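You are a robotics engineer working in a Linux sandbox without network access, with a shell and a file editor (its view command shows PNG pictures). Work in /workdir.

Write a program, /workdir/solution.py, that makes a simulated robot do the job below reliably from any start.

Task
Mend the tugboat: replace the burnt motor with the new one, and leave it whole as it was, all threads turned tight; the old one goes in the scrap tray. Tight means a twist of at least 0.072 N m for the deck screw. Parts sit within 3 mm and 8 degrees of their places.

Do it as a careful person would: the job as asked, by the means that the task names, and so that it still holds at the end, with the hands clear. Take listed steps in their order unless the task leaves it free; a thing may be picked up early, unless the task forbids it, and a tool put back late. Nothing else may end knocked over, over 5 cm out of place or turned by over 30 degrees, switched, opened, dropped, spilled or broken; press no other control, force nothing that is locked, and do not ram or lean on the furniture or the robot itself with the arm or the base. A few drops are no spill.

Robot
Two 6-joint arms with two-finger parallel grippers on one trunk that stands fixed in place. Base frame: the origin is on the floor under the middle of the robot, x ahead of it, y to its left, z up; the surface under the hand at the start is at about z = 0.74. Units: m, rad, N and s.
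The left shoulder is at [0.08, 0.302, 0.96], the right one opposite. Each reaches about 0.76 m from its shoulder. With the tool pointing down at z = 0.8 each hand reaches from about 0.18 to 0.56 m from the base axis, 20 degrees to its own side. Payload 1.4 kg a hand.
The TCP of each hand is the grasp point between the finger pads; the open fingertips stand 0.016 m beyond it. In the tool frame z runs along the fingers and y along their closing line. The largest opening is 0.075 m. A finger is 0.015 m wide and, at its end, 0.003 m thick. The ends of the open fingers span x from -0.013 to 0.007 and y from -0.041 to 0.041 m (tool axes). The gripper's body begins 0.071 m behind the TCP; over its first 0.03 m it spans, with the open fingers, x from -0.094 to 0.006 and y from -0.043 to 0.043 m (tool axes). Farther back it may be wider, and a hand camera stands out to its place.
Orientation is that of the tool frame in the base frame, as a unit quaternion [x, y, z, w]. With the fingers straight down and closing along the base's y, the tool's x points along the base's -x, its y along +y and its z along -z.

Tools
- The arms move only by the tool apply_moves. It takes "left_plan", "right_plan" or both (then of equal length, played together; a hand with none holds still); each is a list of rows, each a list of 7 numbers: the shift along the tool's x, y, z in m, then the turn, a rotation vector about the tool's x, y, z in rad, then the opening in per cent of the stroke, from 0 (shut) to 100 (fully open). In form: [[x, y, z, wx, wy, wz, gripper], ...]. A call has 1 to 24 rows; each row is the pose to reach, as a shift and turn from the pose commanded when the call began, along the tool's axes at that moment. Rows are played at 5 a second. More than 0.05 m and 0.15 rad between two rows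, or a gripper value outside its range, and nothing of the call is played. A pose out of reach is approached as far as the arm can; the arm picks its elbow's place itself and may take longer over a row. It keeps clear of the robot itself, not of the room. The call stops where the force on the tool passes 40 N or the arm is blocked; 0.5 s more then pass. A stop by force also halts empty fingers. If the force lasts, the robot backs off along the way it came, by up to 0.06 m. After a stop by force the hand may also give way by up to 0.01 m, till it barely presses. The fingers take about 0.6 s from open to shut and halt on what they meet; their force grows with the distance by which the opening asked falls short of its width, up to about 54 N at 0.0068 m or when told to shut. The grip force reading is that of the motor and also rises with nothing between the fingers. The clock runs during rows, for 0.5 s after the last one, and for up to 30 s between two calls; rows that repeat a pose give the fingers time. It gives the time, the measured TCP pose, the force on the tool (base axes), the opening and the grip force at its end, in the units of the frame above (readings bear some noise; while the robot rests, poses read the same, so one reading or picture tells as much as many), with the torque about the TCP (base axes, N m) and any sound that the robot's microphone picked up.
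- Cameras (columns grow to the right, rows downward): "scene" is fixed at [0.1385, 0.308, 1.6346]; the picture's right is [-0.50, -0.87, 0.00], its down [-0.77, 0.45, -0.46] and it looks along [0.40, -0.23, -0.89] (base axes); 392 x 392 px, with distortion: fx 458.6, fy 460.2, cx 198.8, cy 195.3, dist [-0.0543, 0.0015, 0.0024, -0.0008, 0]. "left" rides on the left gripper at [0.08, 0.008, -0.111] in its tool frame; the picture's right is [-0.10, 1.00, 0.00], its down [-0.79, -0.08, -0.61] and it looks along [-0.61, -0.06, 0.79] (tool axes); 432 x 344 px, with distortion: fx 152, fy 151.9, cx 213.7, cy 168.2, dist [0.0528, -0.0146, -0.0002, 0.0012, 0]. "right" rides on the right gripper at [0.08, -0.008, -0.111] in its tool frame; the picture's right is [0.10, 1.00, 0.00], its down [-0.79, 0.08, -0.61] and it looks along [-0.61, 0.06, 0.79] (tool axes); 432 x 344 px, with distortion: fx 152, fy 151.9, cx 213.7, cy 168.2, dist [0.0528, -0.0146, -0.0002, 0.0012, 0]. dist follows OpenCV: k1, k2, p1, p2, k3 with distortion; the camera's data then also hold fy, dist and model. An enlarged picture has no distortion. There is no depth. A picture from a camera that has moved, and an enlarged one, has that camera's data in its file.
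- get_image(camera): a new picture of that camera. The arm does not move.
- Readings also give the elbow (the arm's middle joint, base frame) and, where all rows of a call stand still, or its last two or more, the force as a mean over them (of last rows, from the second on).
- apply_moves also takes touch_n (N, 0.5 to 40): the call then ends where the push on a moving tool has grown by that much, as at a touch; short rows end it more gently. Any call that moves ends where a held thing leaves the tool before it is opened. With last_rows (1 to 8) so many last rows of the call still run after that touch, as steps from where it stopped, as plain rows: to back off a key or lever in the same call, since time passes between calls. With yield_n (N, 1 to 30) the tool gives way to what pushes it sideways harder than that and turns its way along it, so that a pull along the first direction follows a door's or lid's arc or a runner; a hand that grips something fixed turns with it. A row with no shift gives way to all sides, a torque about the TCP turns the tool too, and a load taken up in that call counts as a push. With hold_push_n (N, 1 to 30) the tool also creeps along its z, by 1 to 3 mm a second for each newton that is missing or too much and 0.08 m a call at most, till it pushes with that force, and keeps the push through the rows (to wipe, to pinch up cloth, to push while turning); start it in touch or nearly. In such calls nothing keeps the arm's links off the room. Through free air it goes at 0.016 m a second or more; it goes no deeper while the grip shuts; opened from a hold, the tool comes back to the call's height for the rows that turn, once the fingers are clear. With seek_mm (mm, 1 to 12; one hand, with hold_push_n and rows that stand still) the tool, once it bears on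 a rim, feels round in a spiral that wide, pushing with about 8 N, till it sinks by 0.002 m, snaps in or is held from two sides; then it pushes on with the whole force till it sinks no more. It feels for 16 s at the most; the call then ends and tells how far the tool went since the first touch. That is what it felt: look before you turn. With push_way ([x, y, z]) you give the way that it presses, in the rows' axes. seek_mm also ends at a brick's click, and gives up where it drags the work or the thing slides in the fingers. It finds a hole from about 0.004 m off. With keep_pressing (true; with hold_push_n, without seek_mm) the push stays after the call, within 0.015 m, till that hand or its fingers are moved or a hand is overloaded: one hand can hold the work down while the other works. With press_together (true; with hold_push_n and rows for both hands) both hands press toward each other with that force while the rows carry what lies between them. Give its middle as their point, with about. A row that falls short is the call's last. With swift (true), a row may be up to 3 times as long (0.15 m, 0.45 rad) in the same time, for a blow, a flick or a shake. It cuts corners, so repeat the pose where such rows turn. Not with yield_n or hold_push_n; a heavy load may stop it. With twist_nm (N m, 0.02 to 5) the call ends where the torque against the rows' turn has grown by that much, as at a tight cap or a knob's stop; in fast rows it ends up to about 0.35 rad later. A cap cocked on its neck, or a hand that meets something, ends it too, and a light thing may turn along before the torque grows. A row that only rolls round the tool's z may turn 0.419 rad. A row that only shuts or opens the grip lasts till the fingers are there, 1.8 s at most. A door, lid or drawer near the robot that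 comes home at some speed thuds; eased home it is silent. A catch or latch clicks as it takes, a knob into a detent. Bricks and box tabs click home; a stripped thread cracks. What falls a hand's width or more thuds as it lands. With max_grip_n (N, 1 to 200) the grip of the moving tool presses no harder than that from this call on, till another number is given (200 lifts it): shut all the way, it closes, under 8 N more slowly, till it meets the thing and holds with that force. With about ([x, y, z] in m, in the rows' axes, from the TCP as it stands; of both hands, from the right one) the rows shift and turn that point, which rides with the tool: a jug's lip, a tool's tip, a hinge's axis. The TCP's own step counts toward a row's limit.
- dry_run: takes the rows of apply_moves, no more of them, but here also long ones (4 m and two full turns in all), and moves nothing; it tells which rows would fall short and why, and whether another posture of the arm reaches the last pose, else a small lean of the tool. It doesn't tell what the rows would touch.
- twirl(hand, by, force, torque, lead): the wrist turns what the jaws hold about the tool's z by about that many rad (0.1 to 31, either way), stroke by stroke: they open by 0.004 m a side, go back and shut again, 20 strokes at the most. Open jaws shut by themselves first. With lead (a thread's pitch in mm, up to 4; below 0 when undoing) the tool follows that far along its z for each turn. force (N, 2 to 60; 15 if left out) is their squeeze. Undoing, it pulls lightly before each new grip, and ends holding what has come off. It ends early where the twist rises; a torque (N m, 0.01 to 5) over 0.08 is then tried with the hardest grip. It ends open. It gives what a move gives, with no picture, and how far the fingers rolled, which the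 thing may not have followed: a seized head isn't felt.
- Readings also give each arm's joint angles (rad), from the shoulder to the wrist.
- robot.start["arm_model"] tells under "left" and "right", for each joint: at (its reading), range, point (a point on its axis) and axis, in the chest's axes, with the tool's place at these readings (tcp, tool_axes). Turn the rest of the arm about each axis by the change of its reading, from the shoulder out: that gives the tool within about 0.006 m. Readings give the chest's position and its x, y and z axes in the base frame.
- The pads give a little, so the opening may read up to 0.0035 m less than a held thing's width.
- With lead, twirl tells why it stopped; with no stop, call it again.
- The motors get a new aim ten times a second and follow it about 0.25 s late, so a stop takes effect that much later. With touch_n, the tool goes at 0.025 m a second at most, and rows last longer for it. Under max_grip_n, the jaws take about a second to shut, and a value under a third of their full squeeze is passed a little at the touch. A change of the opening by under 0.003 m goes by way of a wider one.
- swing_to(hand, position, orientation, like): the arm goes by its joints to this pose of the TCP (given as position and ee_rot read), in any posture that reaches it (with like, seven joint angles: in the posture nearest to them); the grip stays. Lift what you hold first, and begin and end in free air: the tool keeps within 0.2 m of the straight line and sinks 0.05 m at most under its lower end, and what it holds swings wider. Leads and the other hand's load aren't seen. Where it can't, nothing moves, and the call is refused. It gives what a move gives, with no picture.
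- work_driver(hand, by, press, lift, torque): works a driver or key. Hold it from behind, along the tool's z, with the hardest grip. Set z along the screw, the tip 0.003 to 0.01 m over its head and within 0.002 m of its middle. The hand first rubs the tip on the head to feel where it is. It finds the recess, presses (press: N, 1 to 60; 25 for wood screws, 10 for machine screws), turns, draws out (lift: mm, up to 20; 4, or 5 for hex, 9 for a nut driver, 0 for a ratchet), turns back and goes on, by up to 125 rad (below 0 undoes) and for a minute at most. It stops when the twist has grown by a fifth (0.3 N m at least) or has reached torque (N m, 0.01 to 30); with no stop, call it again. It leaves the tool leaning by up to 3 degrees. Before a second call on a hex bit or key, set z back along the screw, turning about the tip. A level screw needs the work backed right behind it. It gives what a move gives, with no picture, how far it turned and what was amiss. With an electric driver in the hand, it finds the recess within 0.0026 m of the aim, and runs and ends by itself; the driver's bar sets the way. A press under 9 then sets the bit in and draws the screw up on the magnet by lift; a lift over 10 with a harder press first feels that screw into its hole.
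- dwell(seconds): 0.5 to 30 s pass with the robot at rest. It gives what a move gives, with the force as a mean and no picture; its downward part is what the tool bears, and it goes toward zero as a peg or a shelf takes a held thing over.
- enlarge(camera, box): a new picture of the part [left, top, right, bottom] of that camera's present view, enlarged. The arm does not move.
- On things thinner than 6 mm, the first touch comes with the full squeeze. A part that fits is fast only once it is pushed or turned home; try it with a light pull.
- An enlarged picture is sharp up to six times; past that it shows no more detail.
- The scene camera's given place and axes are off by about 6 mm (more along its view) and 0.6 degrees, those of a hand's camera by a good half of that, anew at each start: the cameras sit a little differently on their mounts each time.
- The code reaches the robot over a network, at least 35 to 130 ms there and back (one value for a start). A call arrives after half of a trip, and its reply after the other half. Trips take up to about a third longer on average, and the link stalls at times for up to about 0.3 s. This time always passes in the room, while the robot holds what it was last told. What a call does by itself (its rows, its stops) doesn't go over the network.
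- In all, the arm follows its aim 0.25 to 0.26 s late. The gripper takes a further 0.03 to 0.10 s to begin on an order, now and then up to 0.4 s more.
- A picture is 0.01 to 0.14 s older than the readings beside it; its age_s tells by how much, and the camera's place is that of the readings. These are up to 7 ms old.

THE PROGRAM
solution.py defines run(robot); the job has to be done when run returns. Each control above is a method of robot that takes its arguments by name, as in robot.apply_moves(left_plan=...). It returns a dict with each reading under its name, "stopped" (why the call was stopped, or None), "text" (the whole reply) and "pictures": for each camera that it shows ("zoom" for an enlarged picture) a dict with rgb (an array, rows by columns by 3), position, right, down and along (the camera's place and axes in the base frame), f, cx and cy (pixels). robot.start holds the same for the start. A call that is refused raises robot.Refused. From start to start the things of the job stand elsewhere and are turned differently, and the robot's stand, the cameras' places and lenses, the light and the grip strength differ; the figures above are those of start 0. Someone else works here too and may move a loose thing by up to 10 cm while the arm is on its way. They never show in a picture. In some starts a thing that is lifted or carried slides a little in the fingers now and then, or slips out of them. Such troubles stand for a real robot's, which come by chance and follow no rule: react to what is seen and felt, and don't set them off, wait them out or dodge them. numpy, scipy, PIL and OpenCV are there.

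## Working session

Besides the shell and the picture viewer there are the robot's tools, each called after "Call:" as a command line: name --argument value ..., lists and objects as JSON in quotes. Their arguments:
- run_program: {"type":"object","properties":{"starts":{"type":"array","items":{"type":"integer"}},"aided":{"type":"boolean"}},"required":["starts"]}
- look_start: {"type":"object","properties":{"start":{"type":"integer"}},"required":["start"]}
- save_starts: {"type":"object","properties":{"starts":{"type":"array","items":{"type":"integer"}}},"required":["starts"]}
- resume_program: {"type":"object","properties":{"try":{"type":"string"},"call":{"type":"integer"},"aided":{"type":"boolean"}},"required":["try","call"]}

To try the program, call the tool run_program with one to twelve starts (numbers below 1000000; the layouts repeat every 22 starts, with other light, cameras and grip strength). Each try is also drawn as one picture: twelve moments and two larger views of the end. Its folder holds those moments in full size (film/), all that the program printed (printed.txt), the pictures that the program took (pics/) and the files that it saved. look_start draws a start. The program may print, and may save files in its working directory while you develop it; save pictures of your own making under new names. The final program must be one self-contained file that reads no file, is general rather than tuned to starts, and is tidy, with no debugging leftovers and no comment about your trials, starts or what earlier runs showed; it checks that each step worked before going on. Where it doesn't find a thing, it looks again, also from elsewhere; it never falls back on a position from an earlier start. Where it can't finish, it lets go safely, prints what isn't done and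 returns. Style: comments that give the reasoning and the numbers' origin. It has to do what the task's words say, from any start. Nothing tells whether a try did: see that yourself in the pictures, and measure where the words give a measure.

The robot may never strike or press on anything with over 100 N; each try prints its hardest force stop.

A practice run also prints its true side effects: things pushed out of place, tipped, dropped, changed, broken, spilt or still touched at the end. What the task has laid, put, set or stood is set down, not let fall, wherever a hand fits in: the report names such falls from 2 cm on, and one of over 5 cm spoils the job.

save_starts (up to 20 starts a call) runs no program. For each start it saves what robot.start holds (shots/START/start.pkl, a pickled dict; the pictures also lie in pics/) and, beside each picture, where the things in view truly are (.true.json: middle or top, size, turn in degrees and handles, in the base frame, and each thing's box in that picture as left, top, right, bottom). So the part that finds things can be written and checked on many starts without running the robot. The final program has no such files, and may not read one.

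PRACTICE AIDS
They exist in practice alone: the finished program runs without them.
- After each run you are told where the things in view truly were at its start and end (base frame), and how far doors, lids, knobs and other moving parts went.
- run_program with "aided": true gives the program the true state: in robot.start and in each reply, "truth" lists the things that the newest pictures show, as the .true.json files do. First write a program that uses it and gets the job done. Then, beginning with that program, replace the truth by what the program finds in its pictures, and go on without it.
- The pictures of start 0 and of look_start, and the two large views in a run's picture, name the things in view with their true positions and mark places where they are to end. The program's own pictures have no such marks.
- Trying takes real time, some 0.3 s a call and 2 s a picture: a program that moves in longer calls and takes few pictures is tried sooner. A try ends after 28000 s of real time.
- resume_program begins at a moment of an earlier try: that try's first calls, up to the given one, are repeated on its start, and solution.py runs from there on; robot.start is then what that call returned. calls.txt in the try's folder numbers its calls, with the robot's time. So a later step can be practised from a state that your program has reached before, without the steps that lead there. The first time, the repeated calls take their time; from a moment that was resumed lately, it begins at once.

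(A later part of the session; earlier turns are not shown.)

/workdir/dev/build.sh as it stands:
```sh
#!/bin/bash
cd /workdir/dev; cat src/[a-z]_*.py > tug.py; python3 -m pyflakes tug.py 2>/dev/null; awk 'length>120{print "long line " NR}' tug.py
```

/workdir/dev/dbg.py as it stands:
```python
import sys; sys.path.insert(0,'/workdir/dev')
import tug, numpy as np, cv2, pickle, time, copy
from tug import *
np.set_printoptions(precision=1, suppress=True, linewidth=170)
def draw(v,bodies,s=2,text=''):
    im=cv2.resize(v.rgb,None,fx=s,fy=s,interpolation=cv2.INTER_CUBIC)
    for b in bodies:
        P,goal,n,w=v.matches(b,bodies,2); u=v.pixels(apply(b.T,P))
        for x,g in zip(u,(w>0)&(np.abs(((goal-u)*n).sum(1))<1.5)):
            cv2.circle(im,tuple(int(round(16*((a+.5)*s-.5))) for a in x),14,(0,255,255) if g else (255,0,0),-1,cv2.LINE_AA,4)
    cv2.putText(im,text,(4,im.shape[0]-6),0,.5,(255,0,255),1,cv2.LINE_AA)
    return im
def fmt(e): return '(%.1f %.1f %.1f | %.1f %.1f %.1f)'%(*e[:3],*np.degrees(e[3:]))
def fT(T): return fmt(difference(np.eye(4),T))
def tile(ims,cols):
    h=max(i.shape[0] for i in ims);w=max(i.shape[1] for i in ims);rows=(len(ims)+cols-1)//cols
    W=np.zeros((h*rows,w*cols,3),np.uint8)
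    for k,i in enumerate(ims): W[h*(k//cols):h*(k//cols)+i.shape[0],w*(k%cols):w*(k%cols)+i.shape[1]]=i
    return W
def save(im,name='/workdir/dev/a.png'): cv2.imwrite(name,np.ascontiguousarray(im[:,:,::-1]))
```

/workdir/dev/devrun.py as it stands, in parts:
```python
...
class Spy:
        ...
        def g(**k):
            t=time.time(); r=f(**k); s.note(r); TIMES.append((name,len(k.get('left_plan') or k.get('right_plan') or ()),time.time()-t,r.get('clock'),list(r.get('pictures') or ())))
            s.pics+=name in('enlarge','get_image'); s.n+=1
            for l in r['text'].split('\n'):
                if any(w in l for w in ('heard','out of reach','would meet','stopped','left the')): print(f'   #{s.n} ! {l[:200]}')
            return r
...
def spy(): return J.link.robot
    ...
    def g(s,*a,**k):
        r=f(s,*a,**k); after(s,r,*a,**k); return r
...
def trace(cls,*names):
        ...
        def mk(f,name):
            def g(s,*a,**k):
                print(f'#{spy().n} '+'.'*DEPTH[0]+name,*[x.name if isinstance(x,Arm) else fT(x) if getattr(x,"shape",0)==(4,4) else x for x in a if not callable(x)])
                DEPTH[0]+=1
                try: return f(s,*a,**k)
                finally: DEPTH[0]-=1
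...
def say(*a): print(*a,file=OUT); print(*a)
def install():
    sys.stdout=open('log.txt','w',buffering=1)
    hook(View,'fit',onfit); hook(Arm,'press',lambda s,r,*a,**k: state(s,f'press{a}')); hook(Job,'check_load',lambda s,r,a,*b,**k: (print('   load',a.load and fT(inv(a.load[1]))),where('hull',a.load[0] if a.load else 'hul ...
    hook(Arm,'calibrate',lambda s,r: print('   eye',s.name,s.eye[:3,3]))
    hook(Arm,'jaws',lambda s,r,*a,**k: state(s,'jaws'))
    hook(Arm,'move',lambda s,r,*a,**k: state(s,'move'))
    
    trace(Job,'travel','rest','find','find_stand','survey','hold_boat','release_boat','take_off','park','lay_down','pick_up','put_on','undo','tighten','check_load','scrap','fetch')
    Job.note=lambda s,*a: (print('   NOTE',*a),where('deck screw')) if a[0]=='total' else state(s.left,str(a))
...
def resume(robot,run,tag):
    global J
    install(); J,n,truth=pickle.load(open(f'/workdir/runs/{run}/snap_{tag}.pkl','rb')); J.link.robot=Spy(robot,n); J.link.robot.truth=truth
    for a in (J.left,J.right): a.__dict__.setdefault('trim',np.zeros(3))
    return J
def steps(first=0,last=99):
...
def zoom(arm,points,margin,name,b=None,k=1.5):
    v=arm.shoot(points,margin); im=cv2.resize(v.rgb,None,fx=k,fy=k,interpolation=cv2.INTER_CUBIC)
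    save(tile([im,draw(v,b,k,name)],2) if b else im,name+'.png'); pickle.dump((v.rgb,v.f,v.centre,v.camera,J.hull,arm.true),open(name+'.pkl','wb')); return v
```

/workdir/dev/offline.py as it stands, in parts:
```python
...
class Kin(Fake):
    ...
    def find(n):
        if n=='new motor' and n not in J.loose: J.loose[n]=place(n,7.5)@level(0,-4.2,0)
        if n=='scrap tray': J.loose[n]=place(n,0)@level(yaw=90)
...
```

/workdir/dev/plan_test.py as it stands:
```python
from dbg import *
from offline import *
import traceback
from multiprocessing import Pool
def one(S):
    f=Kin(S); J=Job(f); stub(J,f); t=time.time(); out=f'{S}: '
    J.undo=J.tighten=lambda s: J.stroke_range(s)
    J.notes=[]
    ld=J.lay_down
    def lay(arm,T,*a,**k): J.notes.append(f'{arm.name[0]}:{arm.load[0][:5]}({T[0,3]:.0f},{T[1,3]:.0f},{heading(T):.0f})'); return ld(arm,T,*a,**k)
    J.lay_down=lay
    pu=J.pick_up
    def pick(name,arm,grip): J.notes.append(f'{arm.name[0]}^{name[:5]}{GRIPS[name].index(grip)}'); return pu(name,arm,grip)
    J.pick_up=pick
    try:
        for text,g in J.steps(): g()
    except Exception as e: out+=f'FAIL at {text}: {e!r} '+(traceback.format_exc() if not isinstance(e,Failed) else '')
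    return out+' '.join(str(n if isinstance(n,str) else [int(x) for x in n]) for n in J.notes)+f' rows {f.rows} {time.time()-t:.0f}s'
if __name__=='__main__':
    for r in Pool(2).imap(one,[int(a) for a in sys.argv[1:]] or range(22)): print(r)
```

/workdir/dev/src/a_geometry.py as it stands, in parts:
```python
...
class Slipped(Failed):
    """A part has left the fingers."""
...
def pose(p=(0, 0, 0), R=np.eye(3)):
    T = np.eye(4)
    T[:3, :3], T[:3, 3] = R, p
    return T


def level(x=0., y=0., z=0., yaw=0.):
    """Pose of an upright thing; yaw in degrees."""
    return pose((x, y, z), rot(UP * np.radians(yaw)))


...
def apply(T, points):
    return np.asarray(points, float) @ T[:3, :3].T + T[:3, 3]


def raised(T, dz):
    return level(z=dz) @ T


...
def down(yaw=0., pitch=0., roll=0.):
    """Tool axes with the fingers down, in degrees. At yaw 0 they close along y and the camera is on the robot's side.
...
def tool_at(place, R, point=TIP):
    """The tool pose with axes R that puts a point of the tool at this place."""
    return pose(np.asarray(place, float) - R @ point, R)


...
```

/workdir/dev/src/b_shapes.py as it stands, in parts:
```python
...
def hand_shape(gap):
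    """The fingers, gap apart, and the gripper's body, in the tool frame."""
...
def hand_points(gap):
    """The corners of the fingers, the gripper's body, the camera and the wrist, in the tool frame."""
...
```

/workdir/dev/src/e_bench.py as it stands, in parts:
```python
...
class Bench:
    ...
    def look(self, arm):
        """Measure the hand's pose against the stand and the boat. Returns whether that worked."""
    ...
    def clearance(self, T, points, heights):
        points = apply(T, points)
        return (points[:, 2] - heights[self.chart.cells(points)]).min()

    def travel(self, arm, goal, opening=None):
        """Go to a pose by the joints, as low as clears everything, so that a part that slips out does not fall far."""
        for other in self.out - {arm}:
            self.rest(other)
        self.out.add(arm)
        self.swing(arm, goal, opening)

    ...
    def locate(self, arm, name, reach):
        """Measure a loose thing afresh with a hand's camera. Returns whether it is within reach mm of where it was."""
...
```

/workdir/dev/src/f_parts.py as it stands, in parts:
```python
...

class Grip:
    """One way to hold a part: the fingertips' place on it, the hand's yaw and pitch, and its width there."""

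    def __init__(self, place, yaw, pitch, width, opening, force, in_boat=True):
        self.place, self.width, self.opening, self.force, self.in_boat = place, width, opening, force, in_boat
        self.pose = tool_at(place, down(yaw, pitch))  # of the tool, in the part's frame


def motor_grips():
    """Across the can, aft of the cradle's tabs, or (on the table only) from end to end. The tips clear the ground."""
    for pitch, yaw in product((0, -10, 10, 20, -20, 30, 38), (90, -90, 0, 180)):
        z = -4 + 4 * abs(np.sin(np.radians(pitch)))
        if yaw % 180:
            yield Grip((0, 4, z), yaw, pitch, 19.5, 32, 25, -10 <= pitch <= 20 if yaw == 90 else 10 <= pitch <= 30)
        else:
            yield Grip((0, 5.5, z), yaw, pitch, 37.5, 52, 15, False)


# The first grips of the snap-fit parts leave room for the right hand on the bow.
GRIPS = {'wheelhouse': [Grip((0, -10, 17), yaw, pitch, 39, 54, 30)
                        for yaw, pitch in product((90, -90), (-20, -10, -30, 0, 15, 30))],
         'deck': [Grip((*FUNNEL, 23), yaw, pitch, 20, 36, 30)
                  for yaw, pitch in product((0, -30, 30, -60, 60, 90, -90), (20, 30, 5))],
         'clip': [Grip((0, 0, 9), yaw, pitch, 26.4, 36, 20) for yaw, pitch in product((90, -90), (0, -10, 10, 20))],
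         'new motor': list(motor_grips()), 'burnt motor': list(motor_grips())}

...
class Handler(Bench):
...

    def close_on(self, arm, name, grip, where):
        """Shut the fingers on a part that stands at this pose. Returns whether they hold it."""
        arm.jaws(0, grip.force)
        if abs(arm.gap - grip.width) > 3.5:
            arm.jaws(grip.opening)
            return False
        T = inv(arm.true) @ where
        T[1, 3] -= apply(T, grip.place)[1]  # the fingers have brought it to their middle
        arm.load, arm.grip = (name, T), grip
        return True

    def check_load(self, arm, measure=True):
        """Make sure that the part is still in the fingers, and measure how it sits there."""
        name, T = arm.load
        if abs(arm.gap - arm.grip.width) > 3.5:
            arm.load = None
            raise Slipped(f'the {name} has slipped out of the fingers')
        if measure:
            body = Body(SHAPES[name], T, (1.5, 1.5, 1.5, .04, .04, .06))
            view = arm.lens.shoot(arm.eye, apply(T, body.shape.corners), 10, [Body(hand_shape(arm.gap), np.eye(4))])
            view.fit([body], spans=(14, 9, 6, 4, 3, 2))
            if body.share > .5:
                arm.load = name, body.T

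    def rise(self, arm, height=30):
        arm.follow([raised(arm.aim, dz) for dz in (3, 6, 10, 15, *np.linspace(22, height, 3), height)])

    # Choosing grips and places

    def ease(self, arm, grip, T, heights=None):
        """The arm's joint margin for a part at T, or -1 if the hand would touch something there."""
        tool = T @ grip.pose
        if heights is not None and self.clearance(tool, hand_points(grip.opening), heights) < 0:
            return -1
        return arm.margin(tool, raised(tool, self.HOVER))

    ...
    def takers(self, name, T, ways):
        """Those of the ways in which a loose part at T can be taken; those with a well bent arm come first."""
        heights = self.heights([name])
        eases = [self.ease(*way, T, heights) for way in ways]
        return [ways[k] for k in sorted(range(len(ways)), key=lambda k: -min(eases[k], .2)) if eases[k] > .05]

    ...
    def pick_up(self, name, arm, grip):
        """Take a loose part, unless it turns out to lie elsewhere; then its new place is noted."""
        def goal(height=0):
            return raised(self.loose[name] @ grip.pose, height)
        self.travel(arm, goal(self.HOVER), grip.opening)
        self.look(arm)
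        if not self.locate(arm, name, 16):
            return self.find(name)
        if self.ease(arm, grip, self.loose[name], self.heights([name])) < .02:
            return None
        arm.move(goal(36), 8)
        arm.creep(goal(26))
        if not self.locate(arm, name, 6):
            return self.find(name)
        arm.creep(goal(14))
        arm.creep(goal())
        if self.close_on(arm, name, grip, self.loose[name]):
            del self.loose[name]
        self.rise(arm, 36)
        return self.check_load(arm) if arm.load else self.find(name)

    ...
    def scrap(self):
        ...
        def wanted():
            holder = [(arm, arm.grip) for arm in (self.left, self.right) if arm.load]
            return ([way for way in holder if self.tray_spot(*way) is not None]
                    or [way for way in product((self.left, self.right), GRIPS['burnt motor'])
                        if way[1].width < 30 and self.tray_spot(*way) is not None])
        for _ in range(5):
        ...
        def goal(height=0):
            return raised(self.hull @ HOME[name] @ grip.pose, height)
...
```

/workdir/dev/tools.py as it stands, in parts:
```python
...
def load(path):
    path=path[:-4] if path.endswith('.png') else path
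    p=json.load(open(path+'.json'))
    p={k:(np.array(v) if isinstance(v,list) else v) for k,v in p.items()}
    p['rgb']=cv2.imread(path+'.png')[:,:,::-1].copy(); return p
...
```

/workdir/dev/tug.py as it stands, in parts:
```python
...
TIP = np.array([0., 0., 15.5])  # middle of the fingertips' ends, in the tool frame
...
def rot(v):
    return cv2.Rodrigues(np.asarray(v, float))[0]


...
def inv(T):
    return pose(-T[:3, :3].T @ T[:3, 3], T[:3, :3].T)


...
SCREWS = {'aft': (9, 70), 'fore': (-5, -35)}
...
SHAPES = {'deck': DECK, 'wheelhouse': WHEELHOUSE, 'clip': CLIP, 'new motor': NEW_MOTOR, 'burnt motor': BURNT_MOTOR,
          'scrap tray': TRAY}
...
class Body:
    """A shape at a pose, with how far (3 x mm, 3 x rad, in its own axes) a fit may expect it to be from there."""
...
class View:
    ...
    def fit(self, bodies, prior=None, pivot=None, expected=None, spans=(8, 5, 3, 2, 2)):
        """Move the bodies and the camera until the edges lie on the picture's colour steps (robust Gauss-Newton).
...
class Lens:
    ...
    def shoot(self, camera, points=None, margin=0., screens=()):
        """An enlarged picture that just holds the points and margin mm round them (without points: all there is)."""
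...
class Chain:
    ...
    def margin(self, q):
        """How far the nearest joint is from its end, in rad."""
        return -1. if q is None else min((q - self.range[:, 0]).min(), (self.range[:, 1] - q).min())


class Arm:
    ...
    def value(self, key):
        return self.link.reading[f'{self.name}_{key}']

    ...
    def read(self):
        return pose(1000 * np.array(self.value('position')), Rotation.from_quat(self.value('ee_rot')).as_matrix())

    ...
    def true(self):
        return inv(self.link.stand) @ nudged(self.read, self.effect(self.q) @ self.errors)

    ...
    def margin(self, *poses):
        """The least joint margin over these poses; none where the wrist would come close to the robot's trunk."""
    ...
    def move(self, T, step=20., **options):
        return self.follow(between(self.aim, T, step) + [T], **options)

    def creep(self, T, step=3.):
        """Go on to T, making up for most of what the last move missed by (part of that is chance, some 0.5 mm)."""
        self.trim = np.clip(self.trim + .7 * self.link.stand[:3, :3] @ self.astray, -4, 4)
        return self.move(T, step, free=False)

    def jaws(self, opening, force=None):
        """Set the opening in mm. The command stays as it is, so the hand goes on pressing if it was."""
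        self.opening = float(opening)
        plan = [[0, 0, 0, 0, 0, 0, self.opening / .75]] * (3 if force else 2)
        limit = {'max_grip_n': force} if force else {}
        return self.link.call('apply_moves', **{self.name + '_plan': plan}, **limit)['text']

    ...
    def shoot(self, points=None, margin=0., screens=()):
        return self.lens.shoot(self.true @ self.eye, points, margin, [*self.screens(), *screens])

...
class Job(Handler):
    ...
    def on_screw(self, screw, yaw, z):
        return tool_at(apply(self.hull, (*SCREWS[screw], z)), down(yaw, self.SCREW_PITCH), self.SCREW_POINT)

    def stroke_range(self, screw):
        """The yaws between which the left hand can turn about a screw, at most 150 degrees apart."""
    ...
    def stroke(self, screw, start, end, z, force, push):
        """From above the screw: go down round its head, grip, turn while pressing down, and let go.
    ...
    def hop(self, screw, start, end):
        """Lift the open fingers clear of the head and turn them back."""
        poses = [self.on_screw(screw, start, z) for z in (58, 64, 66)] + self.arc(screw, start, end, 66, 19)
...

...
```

```bash
cd /workdir; python3 - <<'E'
p='dev/src/f_parts.py'; s=open(p).read()
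a=s.index('class Grip:'); b=s.index('# The first grips')
s=s[:a]+'''class Grip:
    """One way to hold a part: the fingertips' place on it, the hand's yaw and pitch, and its width there."""

    def __init__(self, place, yaw, pitch, width, opening, force, in_boat=True, skew=0):
        self.place, self.width, self.opening, self.force, self.in_boat = place, width, opening, force, in_boat
        self.skew, self.pose = skew, tool_at(place, down(yaw + skew, pitch))  # of the tool, in the part's frame


def motor_grips():
    """Across the can, aft of the cradle's tabs, or (on the table only) from end to end. The tips clear the ground.

    Far out the hand has to lean along the arm, however the motor lies; a skew grip then serves to bring it nearer.
    """
    for pitch, yaw in product((0, -10, 10, 20, -20, 30, 40, 48), (90, -90, 0, 180)):
        z = -4 + 4 * abs(np.sin(np.radians(pitch)))
        if yaw % 180 == 0:
            yield Grip((0, 6, z), yaw, pitch, 37, 52, 15, False)
            continue
        yield Grip((0, 3.5, z), yaw, pitch, 19.3, 32, 25, -10 <= pitch <= 20 if yaw == 90 else 10 <= pitch <= 30)
        for skew in (15, -15, 28, -28, 40, -40) if pitch >= 30 else ():
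            yield Grip((0, 0, z), yaw, pitch, 19.3, 46, 25, False, skew)


'''+s[b:]
a=s.index('    def close_on('); b=s.index('    def rise(')
s=s[:a]+'''    def close_on(self, arm, name, grip, where):
        """Shut the fingers on a part that stands at this pose. Returns whether they hold it."""
        arm.jaws(0, grip.force)
        extra = arm.gap - grip.width
        if not -3.5 < extra < (13 if grip.skew else 3.5):
            arm.jaws(grip.opening)
            return False
        # The fingers bring it to their middle and turn it their way, but for 3 degrees to each mm of extra width.
        T = inv(arm.true) @ where @ level(yaw=grip.skew - np.clip(grip.skew, -3 * abs(extra), 3 * abs(extra)))
        T[1, 3] -= apply(T, grip.place)[1]
        arm.load, arm.grip = (name, T), grip
        return True

    def check_load(self, arm, measure=True):
        """Make sure that the part is still in the fingers, and measure how it sits there; it may have slid down."""
        name, T = arm.load
        if arm.gap < arm.grip.width - 3.5:
            arm.load = None
            raise Slipped(f'the {name} has slipped out of the fingers')
        if not measure:
            return
        shape, best = SHAPES[name], .5
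        view = arm.lens.shoot(arm.eye, apply(T, shape.corners), 12, [Body(hand_shape(arm.gap), np.eye(4))])
        for tilt, sink in product((0, .12, -.12), (0, 3, 6)):
            guess = tool_at(TIP - sink * arm.true[2, :3], rot([0, tilt, 0])) @ T
            body = Body(shape, guess, (1.5, 1.5, 1.5, .04, .04, .06))
            view.fit([body], spans=(14, 9, 6, 4, 3, 2))
            if body.share > best:
                best, arm.load = body.share + .03, (name, body.T)
            if best > .78:
                break

'''+s[b:]
s=s.replace('''        tool = T @ grip.pose
        if heights is not None and self.clearance(tool, hand_points(grip.opening), heights) < 0:
            return -1
        return arm.margin(tool, raised(tool, self.HOVER))''','''        tool = T @ (inv(arm.load[1]) if arm.load and grip is arm.grip else grip.pose)
        if heights is not None and self.clearance(tool, hand_points(grip.opening), heights) < 0:
            return -1
        return arm.margin(tool, raised(tool, self.HOVER if heights is None else 36))''')
s=s.replace('''        """Those of the ways in which a loose part at T can be taken; those with a well bent arm come first."""
        heights = self.heights([name])
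        eases = [self.ease(*way, T, heights) for way in ways]
        return [ways[k] for k in sorted(range(len(ways)), key=lambda k: -min(eases[k], .2)) if eases[k] > .05]''','''        """Those of the ways in which a loose part at T can be taken: straight grips and well bent arms first."""
        heights = self.heights([name])
        eases = {way: self.ease(*way, T, heights) for way in ways}
        return sorted((way for way in ways if eases[way] > .05),
                      key=lambda way: abs(way[1].skew) / 100 - min(eases[way], .2))''')
s=s.replace("        self.travel(arm, goal(self.HOVER), grip.opening)\n        self.look(arm)\n        if not self.locate(arm, name, 16):","        self.travel(arm, goal(36), grip.opening)\n        self.look(arm)\n        if not self.locate(arm, name, 16):")
s=s.replace("        arm.move(goal(36), 8)\n        arm.creep(goal(26))","        arm.move(goal(32), 8)\n        arm.creep(goal(24))")
s=s.replace("if way[1].width < 30 and self.tray_spot","if way[1].opening < 40 and self.tray_spot")
open(p,'w').write(s)
p='dev/devrun.py'; s=open(p).read()
s=s.replace("for x in a if not callable(x)])","for x in a if not callable(x) and not isinstance(x,list)])")
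s=s.replace("def install():","Grip.__repr__=lambda g:f'Grip(place {np.round(g.place,1)} {fT(g.pose)} w{g.width} skew{g.skew})'\ndef install():")
open(p,'w').write(s)
E
dev/build.sh; cd dev; (time python3 plan_test.py 1 10 18 20 12 14) 2>&1; cd ..
cat > solution.py <<'E'
import sys; sys.path.insert(0,'/workdir/dev')
import devrun as D
from dbg import *
def run(robot):
    J=D.resume(robot,'035_start6',6)
    J.find('new motor')
    D.steps(7,9)
E
```

```text
1: l:wheel(-94,36,0) l:deck(-190,36,0) l:clip(-78,116,0) l:burnt(-14,148,0) l^burnt20 l:burnt(59,-216,-120) l^new m22 l:new m(-14,164,0) l^new m0 l^clip0 l^deck0 rows 1284 17s
10: l:wheel(-94,36,0) l:deck(-190,36,0) l:clip(-78,116,0) l:burnt(-78,180,-30) l^burnt0 l:burnt(-78,180,-30) l^burnt0 l:burnt(-78,180,-30) r^burnt52 r:burnt(100,-227,-120) l^new m57 l:new m(-94,180,-60) l^new m0 l^clip0 l^deck0 rows 1590 59s
18: FAIL at put the new motor in: Failed('neither hand can take the new motor where it lies') l:wheel(-94,36,0) l:deck(98,36,0) l:clip(-78,116,0) l:burnt(-14,148,0) l^burnt43 l:burnt(92,-256,60) rows 810 15s
20: l:wheel(-94,36,0) l:deck(-190,36,0) l:clip(-78,116,0) l:burnt(-14,148,0) l^burnt43 l:burnt(25,-271,20) l^new m51 l:new m(-78,-44,90) l^new m9 l^clip0 l^deck0 rows 1353 15s
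12: l:wheel(-94,36,0) l:deck(98,36,0) l:clip(-78,116,0) l:burnt(-174,36,0) r^burnt36 r:burnt(151,-263,-100) r^new m43 r:new m(-94,-76,60) l^new m9 l^clip0 l^deck0 rows 1405 28s
14: l:wheel(-94,36,0) l:deck(-190,36,0) l:clip(-78,116,0) l:burnt(-14,148,0) l^burnt43 l:burnt(74,-266,20) l^new m27 l^clip0 l^deck0 rows 1227 14s

real	1m15.098s
user	2m26.816s
sys	0m0.915s
```

Call:
resume_program --try "035_start6" --call 365 --aided true

```text
start 6: the program ran to its end; ended at 873 s after 104 calls; force stops 0; side effects: none; picture: runs/038_start6/film.png
truly, at the start (base frame, m): tugboat hull middle [0.565, 0.176, 0.775], turned -90.0 degrees; new motor middle [0.481, 0.088, 0.748], turned -73.0 degrees; boat deck middle [0.565, 0.176, 0.805], turned -90.0 degrees; wheelhouse middle [0.565, 0.154, 0.808], turned -90.0 degrees; scrap tray top [0.555, -0.072, 0.744], turned -87.0 degrees; cross screwdriver middle [0.423, -0.049, 0.755], turned -110.0 degrees; scrap tray middle [0.555, -0.072, 0.752], turned -87.0 degrees
truly, at the end (base frame, m): tugboat hull middle [0.565, 0.176, 0.775], turned -89.0 degrees; new motor middle [0.564, 0.21, 0.772], turned 92.0 degrees; boat deck middle [0.566, 0.176, 0.805], turned -89.0 degrees; blue cell middle [0.582, 0.158, 0.769], turned -89.0 degrees; motor clip middle [0.565, 0.206, 0.773], turned -89.0 degrees; deck screw middle [0.573, 0.246, 0.793], turned 33.0 degrees; deck screw middle [0.56, 0.14, 0.793], turned 30.0 degrees; wheelhouse middle [0.469, 0.22, 0.756], turned -90.0 degrees; burnt motor middle [0.55, -0.07, 0.752], turned 129.0 degrees; scrap tray top [0.555, -0.072, 0.744], turned -87.0 degrees; screw tray middle [0.675, 0.38, 0.746], turned -90.0 degrees; tugboat leaflet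 middle [0.853, 0.229, 0.873], turned -96.0 degrees; scrap tray middle [0.555, -0.072, 0.752], turned -87.0 degrees; cross screwdriver middle [0.423, -0.049, 0.755], turned -110.0 degrees
SNAP 7 at call 413 pics 25 clock 797.5
SNAP 8 at call 443 pics 34 clock 833.4
SNAP 9 at call 469 pics 43 clock 870.6
```

```bash
cd /workdir; cut -c1-200 runs/038_start6/log.txt
```

```text
#365 find new motor
      v1 10/85 cam (0.0 -0.0 0.0 | -0.0 0.0 0.0) body (-50.9 -280.1 7.5 | 0.0 -0.0 -161.5)
      v2 10/68 cam (0.0 0.0 0.0 | -0.0 -0.0 0.0) body (2.1 -252.6 7.5 | 0.0 -0.0 71.3)
      v3 8/74 cam (-0.0 0.0 -0.0 | 0.0 0.0 -0.0) body (-22.9 -222.9 7.6 | 0.0 -0.0 -166.6)
      v4 17/96 cam (0.0 0.0 0.0 | 0.0 -0.0 0.0) body (-12.5 -201.6 7.5 | -0.0 0.0 102.8)
      v5 14/60 cam (0.0 -0.0 -0.0 | -0.0 -0.0 -0.0) body (25.6 97.1 7.5 | -0.0 -0.0 111.8)
      v6 29/112 cam (-0.0 -0.0 -0.0 | -0.0 0.0 -0.0) body (16.9 -108.3 7.5 | -0.0 0.0 -102.5)
      v7 33/97 cam (-0.0 0.0 -0.0 | 0.0 0.0 -0.0) body (354.5 -356.5 7.6 | -0.0 0.0 80.5)
      v8 29/112 cam (0.0 0.0 -0.0 | 0.0 -0.0 0.0) body (-37.6 1.6 7.5 | 0.0 -0.0 -166.3)
      v9 33/97 cam (-0.0 0.0 -0.0 | 0.0 0.0 0.0) body (-34.5 -55.9 7.5 | -0.0 0.0 12.6)
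#376 .travel left (-212.6 69.0 193.4 | 12.9 154.5 -2.9)
      v10 118/158 49/51 cam (-0.1 -1.1 -0.5 | -0.2 0.1 -0.4) body (0.9 -0.7 -0.0 | -0.1 -0.0 0.4)
      v11 23/92 cam (0.0 -0.0 0.0 | -0.0 -0.0 0.0) body (-43.5 -262.1 7.5 | -0.0 -0.0 -17.9)
      v12 87/100 cam (-0.0 -0.0 0.0 | -0.0 -0.0 -0.0) body (-83.2 -83.7 7.3 | 0.1 0.5 -162.5)
===== 7 put the new motor in
#381 fetch new motor
#381 .pick_up new motor left Grip(place [ 0.   3.5 -4. ] (0.0 3.5 11.5 | 127.3 -127.3 -0.0) w19.3 skew0)
#381 ..travel left (-82.2 -87.0 55.0 | 106.4 145.2 0.0) 32
      v13 51/55 62/73 cam (1.2 2.8 1.2 | 0.1 -0.1 0.3) body (0.8 -0.8 -0.0 | -0.1 -0.0 0.8)
      v14 84/106 cam (0.0 -0.0 -0.0 | 0.0 -0.0 0.0) body (-85.1 -82.4 8.3 | -0.1 -0.1 -163.0)
   #385 move left tip [-85.4 -87.   34.3] off (-1.3 -1.2 -2.1 | -0.1 0.2 -0.1) F [10.9 -5.5 -1.8] M [0.09, 0.07, 0.05] gap 31.7 ff 0.2
   #386 move left tip [-84.3 -85.5  28.6] off (-0.2 0.3 0.3 | -0.1 0.1 -0.1) F [-6.9  3.   1.3] M [0.09, 0.03, 0.03] gap 31.7 ff 0.1
      v15 88/105 cam (0.0 -0.0 -0.0 | -0.0 -0.0 -0.0) body (-84.1 -82.0 8.4 | -0.2 0.3 -163.0)
   #388 move left tip [-82.5 -83.8  18.3] off (0.5 1.6 -0.1 | -0.2 0.1 -0.4) F [ 0.4 -1.1  2.1] M [0.07, 0.02, 0.04] gap 31.7 ff 0.1
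   #389 move left tip [-83.6 -85.    3.5] off (-0.5 0.4 -0.9 | -0.1 0.1 -0.5) F [-8.9  7.1  1.5] M [0.11, 0.01, -0.02] gap 31.7 ff 0.0
   #390 jaws left tip [-82.8 -86.8   3.2] off (0.3 -1.4 -1.2 | -0.1 -0.0 -0.7) F [-9.4  6.6  2.2] M [0.03, 0.03, -0.03] gap 19.1 ff 22.9
#391 ..check_load left
      v16 92/102 cam (0.0 -0.0 0.0 | -0.0 0.0 0.0) body (3.6 0.1 9.3 | 127.1 -126.4 -1.9)
   load (0.1 3.4 9.3 | -127.1 126.4 1.9)
   T@391 tugboat hull [-1. -1. 35.] yaw -89.0 tilt 0 [ 8. 63.]
   T@391 new motor [-83. -88.  44.] yaw -74.0 tilt 1 [37. 52.]
#392 put_on new motor 10 8
#392 .travel left (0.5 31.1 85.8 | -128.0 125.6 1.7)
      v17 59/79 70/86 cam (-0.5 -1.8 -1.9 | 0.1 0.2 -0.0) body (-0.4 -0.5 -0.0 | -0.1 -0.0 0.5)
#396 .check_load left
      v18 77/102 cam (-0.0 0.0 0.0 | -0.0 0.0 0.0) body (3.6 0.0 9.2 | 127.1 -126.8 -1.8)
   load (0.1 3.4 9.3 | -127.1 126.8 1.8)
   T@396 tugboat hull [-1. -1. 35.] yaw -89.0 tilt 0 [ 8. 63.]
   T@396 new motor [-3. 32. 70.] yaw 91.0 tilt 2 [62. 78.]
      v19 35/71 68/81 cam (0.1 -0.1 -0.1 | 0.0 -0.0 -0.0) body (-0.4 -0.5 -0.1 | -0.1 -0.0 0.6)
   #400 move left tip [-0.6 31.1 45.3] off (0.2 -0.7 2.1 | -0.2 -0.2 -0.3) F [-3.7  0.   1.6] M [0.08, 0.08, 0.04] gap 19.1 ff 22.4
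   #401 move left tip [ 0.8 30.7 39.3] off (1.5 -1.1 1.1 | -0.2 -0.3 -0.3) F [-1.   0.3  2.4] M [0.07, 0.05, 0.01] gap 19.1 ff 22.9
      v20 50/72 70/83 cam (0.1 0.4 0.7 | 0.0 -0.0 0.0) body (-0.5 -0.7 -0.1 | -0.1 -0.0 0.6)
   #404 move left tip [-0.  32.4 44.6] off (0.9 0.9 1.4 | -0.2 0.1 -0.3) F [-2.   0.4  2.5] M [0.04, 0.04, -0.01] gap 19.1 ff 22.9
   #405 move left tip [-0.8 30.4 39.1] off (0.1 -1.1 1.0 | -0.2 -0.0 -0.4) F [-0.4 -0.3  2.2] M [0.1, 0.05, -0.06] gap 19.1 ff 23.0
   #406 move left tip [-0.8 30.4 31.6] off (0.1 -1.1 -0.5 | -0.2 -0.0 -0.4) F [-0.8  0.4  2.9] M [0.05, 0.08, -0.06] gap 19.1 ff 22.5
   #407 move left tip [-1.5 31.1 25.7] off (-0.6 -0.4 0.6 | -0.2 0.0 -0.4) F [-3.2  1.4  3.1] M [0.06, 0.05, -0.05] gap 19.1 ff 23.0
   #407 ('down', 'new motor') left tip [-1.5 31.1 25.7] off (-0.6 -0.4 0.6 | -0.2 0.0 -0.4) F [-3.2  1.4  3.1] M [0.06, 0.05, -0.05] gap 19.1 ff 23.0
   #408 press(4, 0) left tip [-1.4 32.6 25.4] off (-0.5 1.0 -0.3 | -0.1 0.2 -0.1) F [ 9.8 -0.7  4.3] M [0.03, 0.06, -0.07] gap 19.1 ff 22.8
   #408 ('pressed', 'new motor') left tip [-1.4 32.6 25.4] off (-0.5 1.0 -0.3 | -0.1 0.2 -0.1) F [ 9.8 -0.7  4.3] M [0.03, 0.06, -0.07] gap 19.1 ff 22.8
   #409 press(8, 4) left tip [-1.6 32.4 24.3] off (-0.7 0.9 -1.1 | -0.2 -0.0 -0.3) F [6.4 0.3 7.9] M [0.05, 0.07, -0.03] gap 19.1 ff 22.1
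   #409 ('pressed', 'new motor') left tip [-1.6 32.4 24.3] off (-0.7 0.9 -1.1 | -0.2 -0.0 -0.3) F [6.4 0.3 7.9] M [0.05, 0.07, -0.03] gap 19.1 ff 22.1
   #410 jaws left tip [-2.  31.6 25.7] off (-1.2 0.1 0.3 | -0.5 -0.2 -0.3) F [10.2 -0.8  2.3] M [0.06, 0.0, 0.01] gap 32.0 ff 0.1
      v21 52/73 81/97 cam (-0.1 -0.2 -0.2 | -0.0 0.0 0.1) body (-0.3 -0.5 -0.2 | -0.1 -0.0 0.4)
      v22 81/104 cam (0.0 0.0 -0.0 | 0.0 -0.0 -0.0) body (-0.8 27.3 32.2 | -1.5 0.1 0.4)
   #413 ('offset', 'new motor', (np.float64(1.2418832757899108), np.float64(1.4296943492748935))) left tip [-0.9 31.1 64.8] off (0.0 -0.2 -0.4 | -0.5 -0.2 -0.2) F [ 4.6 -1.  -3.5] M [0.02, -0.05, -0.0
SNAP 7 at call 413 pics 25 clock 797.5
   T@412 tugboat hull [ 0. -1. 35.] yaw -90.0 tilt 0 [ 8. 63.]
   T@412 boat deck [-71. 197.  21.] yaw -91.0 tilt 0 [ 0. 42.]
   T@412 new motor [-1. 32. 32.] yaw 90.0 tilt 0 [24. 39.]
   T@412 scrap tray [ -10. -248.   12.] yaw -87.0 tilt 0 [ 0. 25.]
   T@412 wheelhouse [-96.  44.  16.] yaw -90.0 tilt 0 [ 0. 33.]
   T@378 deck screw [-62. 267.   6.] yaw 32.0 tilt 0 [ 0. 11.]
   T@412 burnt motor [ -15. -246.   12.] yaw 129.0 tilt 0 [ 4. 19.]
   T@412 motor clip [-119.  -41.    9.] yaw -90.0 tilt 0 [ 0. 18.]
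===== 8 put the clip on
#413 fetch clip
#413 .pick_up clip left Grip(place [0 0 9] (0.0 2.7 24.3 | 122.0 -122.0 10.7) w26.4 skew0)
#413 ..travel left (-119.3 -36.4 60.3 | 122.0 -122.1 10.7) 36
      v23 75/83 91/137 cam (0.5 1.2 0.5 | 0.2 -0.2 0.1) body (0.4 -0.6 -0.2 | -0.1 0.0 0.4)
      v24 73/95 cam (0.0 0.0 -0.0 | -0.0 0.0 -0.0) body (-119.8 -40.6 1.1 | 0.0 -0.1 0.3)
   #417 move left tip [-118.7  -40.    41.2] off (1.1 0.6 -0.9 | 0.1 -0.3 0.0) F [-1.4  0.9  3.2] M [0.08, 0.07, -0.02] gap 36.0 ff 0.1
   #418 move left tip [-121.   -41.4   34.3] off (-1.2 -0.8 0.2 | -0.0 -0.0 0.2) F [-3.2  1.   3.2] M [0.07, 0.03, -0.05] gap 36.0 ff 0.0
      v25 73/95 cam (-0.0 0.0 -0.0 | -0.0 0.0 -0.0) body (-118.6 -40.8 1.4 | 0.0 -0.3 0.7)
   #420 move left tip [-120.3  -40.9   24.7] off (-1.6 -0.1 0.2 | 0.2 0.1 -0.0) F [-6.7  1.6  1.6] M [0.11, 0.01, -0.01] gap 36.0 ff 0.0
   #421 move left tip [-117.7  -40.9   10.4] off (1.0 -0.1 -0.1 | 0.1 0.1 -0.0) F [-5.9  1.   2.7] M [0.12, 0.05, -0.03] gap 36.0 ff 0.0
   #422 jaws left tip [-116.8  -40.9   10.8] off (1.9 -0.1 0.3 | -0.0 0.1 -0.0) F [-1.3 -0.6  3. ] M [0.13, 0.05, -0.07] gap 26.4 ff 17.0
#423 ..check_load left
      v26 53/80 cam (0.0 -0.0 -0.0 | 0.0 0.0 0.0) body (-3.4 0.0 25.2 | -123.9 121.8 -10.8)
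      v27 65/77 cam (0.0 0.0 0.0 | -0.0 0.0 -0.0) body (-4.5 -0.4 27.4 | -123.0 121.8 -7.9)
   load (0.1 -0.4 27.8 | 123.0 -121.8 7.9)
   T@423 tugboat hull [ 0. -1. 35.] yaw -90.0 tilt 0 [ 8. 63.]
   T@423 motor clip [-117.  -39.   46.] yaw -89.0 tilt 0 [37. 55.]
#424 put_on clip 16 24
#424 .travel left (0.3 29.0 96.6 | 123.4 -121.3 8.1)
      v28 69/90 152/196 cam (-1.3 -0.6 -1.3 | 0.0 0.3 -0.1) body (-0.3 -0.4 -0.2 | -0.1 -0.0 0.5)
#426 .check_load left
      v29 66/80 cam (-0.0 -0.0 0.0 | 0.0 -0.0 0.0) body (-4.0 -0.3 26.7 | -123.1 121.8 -7.8)
   load (0.2 -0.1 27.0 | 123.1 -121.8 7.8)
   T@426 tugboat hull [ 0. -1. 35.] yaw -90.0 tilt 0 [ 8. 63.]
   T@426 motor clip [ 0. 29. 77.] yaw -89.0 tilt 2 [67. 86.]
      v30 58/77 124/158 cam (0.5 0.1 -0.1 | -0.0 -0.1 0.0) body (-0.5 -0.2 -0.2 | -0.1 -0.0 0.5)
   #430 move left tip [-2.9 25.8 58.1] off (-1.9 -1.7 -1.3 | 0.2 0.2 -0.3) F [-1.2  1.1 -0.8] M [-0.06, 0.06, -0.08] gap 26.4 ff 17.2
   #431 move left tip [ 0.2 26.6 56. ] off (1.0 -0.9 1.6 | 0.2 -0.1 -0.2) F [-14.2   1.4   1. ] M [-0.04, 0.03, -0.06] gap 26.4 ff 17.3
   #432 move left tip [-0.3 27.5 49.5] off (0.6 0.1 1.1 | 0.2 -0.2 -0.1) F [-4.4  0.   2.1] M [-0.06, 0.04, -0.03] gap 26.4 ff 17.2
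   #433 move left tip [-0.2 27.8 37.8] off (0.6 0.3 2.4 | 0.2 -0.3 -0.1) F [-2.6  0.2  3.9] M [-0.1, 0.03, -0.01] gap 26.4 ff 17.0
   #433 ('down', 'clip') left tip [-0.2 27.8 37.8] off (0.6 0.3 2.4 | 0.2 -0.3 -0.1) F [-2.6  0.2  3.9] M [-0.1, 0.03, -0.01] gap 26.4 ff 17.0
   #434 press(4, 0) left tip [ 0.3 28.8 39. ] off (1.1 1.3 1.3 | 0.2 -0.1 0.0) F [-9.4 -0.1  1.1] M [-0.08, -0.06, 0.06] gap 26.4 ff 17.4
   #434 ('pressed', 'clip') left tip [ 0.3 28.8 39. ] off (1.1 1.3 1.3 | 0.2 -0.1 0.0) F [-9.4 -0.1  1.1] M [-0.08, -0.06, 0.06] gap 26.4 ff 17.4
   #435 press(8, 4) left tip [-0.6 30.6 35.9] off (0.3 2.9 -3.1 | 0.9 0.2 -0.1) F [-13.3   0.5   0.4] M [-0.11, -0.06, 0.0] gap 26.4 ff 17.6
   #435 ('pressed', 'clip') left tip [-0.6 30.6 35.9] off (0.3 2.9 -3.1 | 0.9 0.2 -0.1) F [-13.3   0.5   0.4] M [-0.11, -0.06, 0.0] gap 26.4 ff 17.6
   #436 ! heard: snap
   #436 press(12, 8) left tip [-1.5 29.7 33.4] off (-0.5 2.0 -2.4 | 1.0 0.3 -0.2) F [-10.5   0.    5.2] M [0.0, -0.06, -0.02] gap 26.4 ff 17.4
   #436 ('pressed', 'clip') left tip [-1.5 29.7 33.4] off (-0.5 2.0 -2.4 | 1.0 0.3 -0.2) F [-10.5   0.    5.2] M [0.0, -0.06, -0.02] gap 26.4 ff 17.4
   #437 press(16, 12) left tip [-2.  29.1 31.9] off (-1.0 1.5 -1.6 | 0.7 0.6 -0.2) F [-9.5  0.2 10.9] M [-0.05, -0.14, 0.0] gap 26.4 ff 17.4
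   #437 ('pressed', 'clip') left tip [-2.  29.1 31.9] off (-1.0 1.5 -1.6 | 0.7 0.6 -0.2) F [-9.5  0.2 10.9] M [-0.05, -0.14, 0.0] gap 26.4 ff 17.4
   #438 press(20, 16) left tip [-2.9 27.9 30.7] off (-1.8 0.5 -1.2 | 0.1 0.6 -0.3) F [ 4.5  0.9 17.5] M [0.1, 0.01, -0.05] gap 26.4 ff 17.1
   #438 ('pressed', 'clip') left tip [-2.9 27.9 30.7] off (-1.8 0.5 -1.2 | 0.1 0.6 -0.3) F [ 4.5  0.9 17.5] M [0.1, 0.01, -0.05] gap 26.4 ff 17.1
   #439 press(24, 20) left tip [-3.2 27.8 29.3] off (-2.1 0.4 -1.4 | -0.0 0.7 -0.2) F [ 2.8  0.4 20.6] M [0.15, 0.08, -0.03] gap 26.4 ff 16.7
   #439 ('pressed', 'clip') left tip [-3.2 27.8 29.3] off (-2.1 0.4 -1.4 | -0.0 0.7 -0.2) F [ 2.8  0.4 20.6] M [0.15, 0.08, -0.03] gap 26.4 ff 16.7
   #440 jaws left tip [-5.1 32.  22.9] off (-3.9 4.1 -7.7 | 1.5 1.1 -0.1) F [-4.8  0.6 13.2] M [0.25, 0.17, -0.04] gap 35.6 ff 0.1
      v31 65/85 165/214 cam (1.1 0.3 0.9 | 0.1 -0.3 0.1) body (-0.2 -0.2 -0.2 | -0.1 0.0 1.4)
      v32 62/87 cam (-0.0 -0.0 -0.0 | -0.0 0.0 0.0) body (-0.5 30.0 25.3 | 1.2 -0.1 -0.6)
   #443 ('offset', 'clip', (np.float64(1.6129785562910046), np.float64(2.406802639848709))) left tip [ 0.7 30.2 73.4] off (0.3 2.1 1.8 | 1.0 -0.2 -0.1) F [-1.1  0.1 -3.8] M [0.06, -0.05, 0.0] gap 36.6
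SNAP 8 at call 443 pics 34 clock 833.4
   T@442 tugboat hull [ 0.  0. 35.] yaw -89.0 tilt 0 [ 8. 63.]
   T@442 boat deck [-71. 197.  21.] yaw -91.0 tilt 0 [ 0. 42.]
   T@442 new motor [-1. 34. 32.] yaw 92.0 tilt 0 [24. 39.]
   T@442 scrap tray [ -10. -248.   12.] yaw -87.0 tilt 0 [ 0. 25.]
   T@442 wheelhouse [-96.  44.  16.] yaw -90.0 tilt 0 [ 0. 33.]
   T@378 deck screw [-62. 267.   6.] yaw 32.0 tilt 0 [ 0. 11.]
   T@442 burnt motor [ -15. -246.   12.] yaw 129.0 tilt 0 [ 4. 19.]
   T@442 motor clip [-1. 30. 33.] yaw -89.0 tilt 0 [24. 42.]
===== 9 put the deck on
#443 fetch deck
#443 .pick_up deck left Grip(place [ 0 22 23] (-5.3 22.0 37.6 | 0.0 160.0 0.0) w20 skew0)
#443 ..travel left (-76.8 222.2 73.6 | 0.1 160.0 -0.0) 36
      v33 102/121 187/277 cam (-0.6 -2.8 -0.3 | -0.6 0.1 -0.0) body (1.8 -0.8 -0.1 | -0.0 0.0 1.5)
      v34 178/188 cam (0.0 0.0 -0.0 | -0.0 -0.0 0.0) body (-72.6 197.1 0.6 | 0.1 0.4 0.0)
   #447 move left tip [-73.5 218.3  56.2] off (-0.9 -0.7 0.7 | -0.3 0.2 -0.1) F [ 5.8  2.9 -0.2] M [-0.09, 0.07, -0.03] gap 36.6 ff 0.1
   #448 move left tip [-72.3 217.9  46.4] off (0.2 -1.1 -1.2 | -0.1 -0.2 -0.2) F [-0.8  0.8  3. ] M [-0.05, 0.04, -0.01] gap 36.6 ff 0.0
      v35 172/185 cam (-0.0 -0.0 0.0 | -0.0 -0.0 -0.0) body (-72.0 196.4 0.1 | 0.3 0.4 -0.1)
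   #450 move left tip [-71.6 218.1  37.2] off (0.3 -0.3 0.1 | -0.1 -0.1 -0.0) F [0.2 0.3 3.3] M [-0.08, 0.06, -0.03] gap 36.6 ff 0.1
   #451 move left tip [-73.2 218.1  21.8] off (-1.2 -0.3 -1.3 | -0.1 0.3 -0.1) F [-5.1 -1.3  2.4] M [-0.06, 0.06, 0.03] gap 36.6 ff 0.0
   #452 jaws left tip [-71.1 219.5  22. ] off (0.8 1.1 -1.1 | 0.1 -0.2 0.0) F [-3.3 -2.   2.3] M [-0.04, -0.01, -0.02] gap 19.5 ff 28.2
#453 ..check_load left
      v36 136/169 cam (0.0 0.0 0.0 | -0.0 0.0 0.0) body (6.0 -22.1 35.2 | -0.1 -160.0 0.4)
   load (-6.4 22.3 35.0 | 0.1 160.0 -0.4)
   T@453 tugboat hull [ 0.  0. 35.] yaw -89.0 tilt 0 [ 8. 63.]
   T@453 boat deck [-70. 198.  59.] yaw -90.0 tilt 0 [38. 80.]
   T@453 deck screw [-76. 163.  44.] yaw 29.0 tilt 0 [38. 49.]
   T@453 deck screw [-61. 269.  44.] yaw 32.0 tilt 0 [38. 49.]
#454 put_on deck 16 8
#454 .travel left (-5.1 21.4 123.8 | -2.0 160.1 -0.1)
      v37 117/139 192/228 cam (0.1 0.9 -1.3 | 0.2 0.1 -0.2) body (0.9 0.1 -0.1 | -0.0 0.0 1.4)
#456 .check_load left
      v38 148/169 cam (0.0 -0.0 -0.0 | 0.0 0.0 0.0) body (5.8 -22.1 35.3 | -0.1 -160.2 0.4)
   load (-6.5 22.3 35.1 | 0.1 160.2 -0.4)
   T@456 tugboat hull [ 0.  0. 35.] yaw -89.0 tilt 0 [ 8. 63.]
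   T@456 boat deck [  1.  -1. 107.] yaw -89.0 tilt 1 [ 85. 129.]
   T@456 deck screw [ -4. -37.  91.] yaw 31.0 tilt 1 [86. 97.]
   T@456 deck screw [ 8. 70. 92.] yaw 33.0 tilt 1 [86. 97.]
      v39 107/122 120/138 cam (0.8 0.2 1.0 | 0.0 -0.2 -0.0) body (0.9 0.2 -0.1 | -0.0 0.1 1.3)
   #460 move left tip [-0.9 22.3 88.2] off (-0.1 -0.1 -0.2 | 0.2 -0.0 -0.0) F [-2.  -0.2  2.4] M [0.09, 0.08, 0.01] gap 19.5 ff 28.6
   #461 move left tip [-1.6 22.6 83. ] off (-0.8 0.2 -0.4 | 0.2 -0.1 0.1) F [-1.9 -0.2  2.4] M [0.05, 0.07, 0.01] gap 19.5 ff 28.3
   #462 move left tip [-0.8 20.6 76.6] off (0.1 -1.7 -0.7 | -0.1 0.2 0.0) F [1.8 0.8 1.2] M [0.1, 0.07, 0.0] gap 19.5 ff 29.1
   #463 move left tip [-1.2 20.9 65.3] off (-0.3 -1.4 0.9 | -0.2 0.2 0.0) F [-0.6  1.   2.3] M [0.05, 0.04, 0.0] gap 19.5 ff 28.3
   #463 ('down', 'deck') left tip [-1.2 20.9 65.3] off (-0.3 -1.4 0.9 | -0.2 0.2 0.0) F [-0.6  1.   2.3] M [0.05, 0.04, 0.0] gap 19.5 ff 28.3
   #464 press(4, 0) left tip [-1.  23.  64.6] off (-0.2 0.6 -0.6 | -0.0 0.1 0.3) F [ 2.6 -0.8  3. ] M [0.16, -0.01, 0.06] gap 19.5 ff 28.4
   #464 ('pressed', 'deck') left tip [-1.  23.  64.6] off (-0.2 0.6 -0.6 | -0.0 0.1 0.3) F [ 2.6 -0.8  3. ] M [0.16, -0.01, 0.06] gap 19.5 ff 28.4
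   #465 press(8, 4) left tip [-1.3 22.7 63.9] off (-0.4 0.2 -0.8 | 0.1 0.1 0.0) F [-0.2 -0.1  7.5] M [0.13, -0.09, 0.08] gap 19.5 ff 28.3
   #465 ('pressed', 'deck') left tip [-1.3 22.7 63.9] off (-0.4 0.2 -0.8 | 0.1 0.1 0.0) F [-0.2 -0.1  7.5] M [0.13, -0.09, 0.08] gap 19.5 ff 28.3
   #466 jaws left tip [-0.9 22.8 65.3] off (-0.0 0.3 0.6 | 0.1 0.0 0.2) F [ 1.7 -0.5  1. ] M [-0.02, 0.0, 0.01] gap 36.3 ff 0.0
      v40 116/137 64/308 cam (-0.3 0.9 -0.9 | -0.1 0.2 0.0) body (4.1 -2.0 -0.0 | -0.0 0.1 1.3)
      v41 116/137 63/308 cam (-0.3 0.9 -0.9 | -0.1 0.2 0.0) body (4.0 -2.0 -0.0 | -0.0 0.1 1.4)
      v42 183/188 cam (-0.0 0.0 -0.0 | 0.0 0.0 0.0) body (0.9 -0.8 44.3 | 0.0 0.3 1.2)
   #469 ('offset', 'deck', (np.float64(1.1436681727800078), np.float64(0.258558130714612))) left tip [  1.3  20.9 104.8] off (2.0 -1.3 0.1 | -0.6 -0.5 0.1) F [-1.4  1.3 -3.6] M [0.02, -0.07, -0.01] ga
SNAP 9 at call 469 pics 43 clock 870.6
   T@468 tugboat hull [ 0.  0. 35.] yaw -89.0 tilt 0 [ 8. 63.]
   T@468 boat deck [ 1.  0. 65.] yaw -89.0 tilt 0 [44. 86.]
   T@468 new motor [-1. 34. 32.] yaw 92.0 tilt 0 [24. 39.]
   T@468 scrap tray [ -10. -248.   12.] yaw -87.0 tilt 0 [ 0. 25.]
   T@468 wheelhouse [-96.  44.  16.] yaw -90.0 tilt 0 [ 0. 33.]
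   T@468 deck screw [ -5. -36.  53.] yaw 30.0 tilt 0 [48. 59.]
   T@468 deck screw [ 8. 70. 53.] yaw 33.0 tilt 0 [48. 59.]
   T@468 burnt motor [ -15. -246.   12.] yaw 129.0 tilt 0 [ 4. 19.]
   T@468 motor clip [ 0. 30. 33.] yaw -89.0 tilt 0 [24. 42.]
```

```bash
cd /workdir; cat > solution.py <<'E'
import sys; sys.path.insert(0,'/workdir/dev')
import devrun as D
from dbg import *
def run(robot):
    J=D.resume(robot,'038_start6',9); arm=J.left; screw='aft'
    lo,hi=J.stroke_range(screw); D.say(lo,hi)
    J.travel(arm,J.on_screw(screw,lo,95),J.SCREW_OPENING); J.look(arm); arm.move(J.on_screw(screw,lo,68),10); J.look(arm)
    def truth():
        t=[t for t in D.spy().truth['deck screw'] if t['centre'][1]>.2]
        return t and (t[0]['at'],t[0]['yaw'],t[0]['tilt'],np.array(t[0]['foot_top_z'])*1000-740)
    yaw=lo; M=[]
    def note(self,tag,*a):
        M.append((tag,apply(arm.true,J.SCREW_POINT)[2].round(1),round(arm.gap,1),round(arm.value('finger_force'),1),arm.value('torque')[2]))
    Job.note=note
    for k,(force,z) in enumerate([(8,55.5)]*3+[(8,53)]*12+[(12,53)]*2+[(16,53),(20,53),(25,53),(30,53),(40,53),(54,53)]):
        J.hop(screw,yaw,hi); yaw=lo
        if k%4==0: J.look(arm)
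        D.zoom(arm,apply(J.hull,(*SCREWS[screw],56)),14,f'h{k:02d}')
        M.clear(); t=J.stroke(screw,hi,lo,z,force,4)
        D.say(k,force,round(t),truth(),M)
    J.hop(screw,yaw,hi); D.zoom(arm,apply(J.hull,(*SCREWS[screw],56)),14,'h99'); D.say(truth())
E
```

```text
(no output)
```

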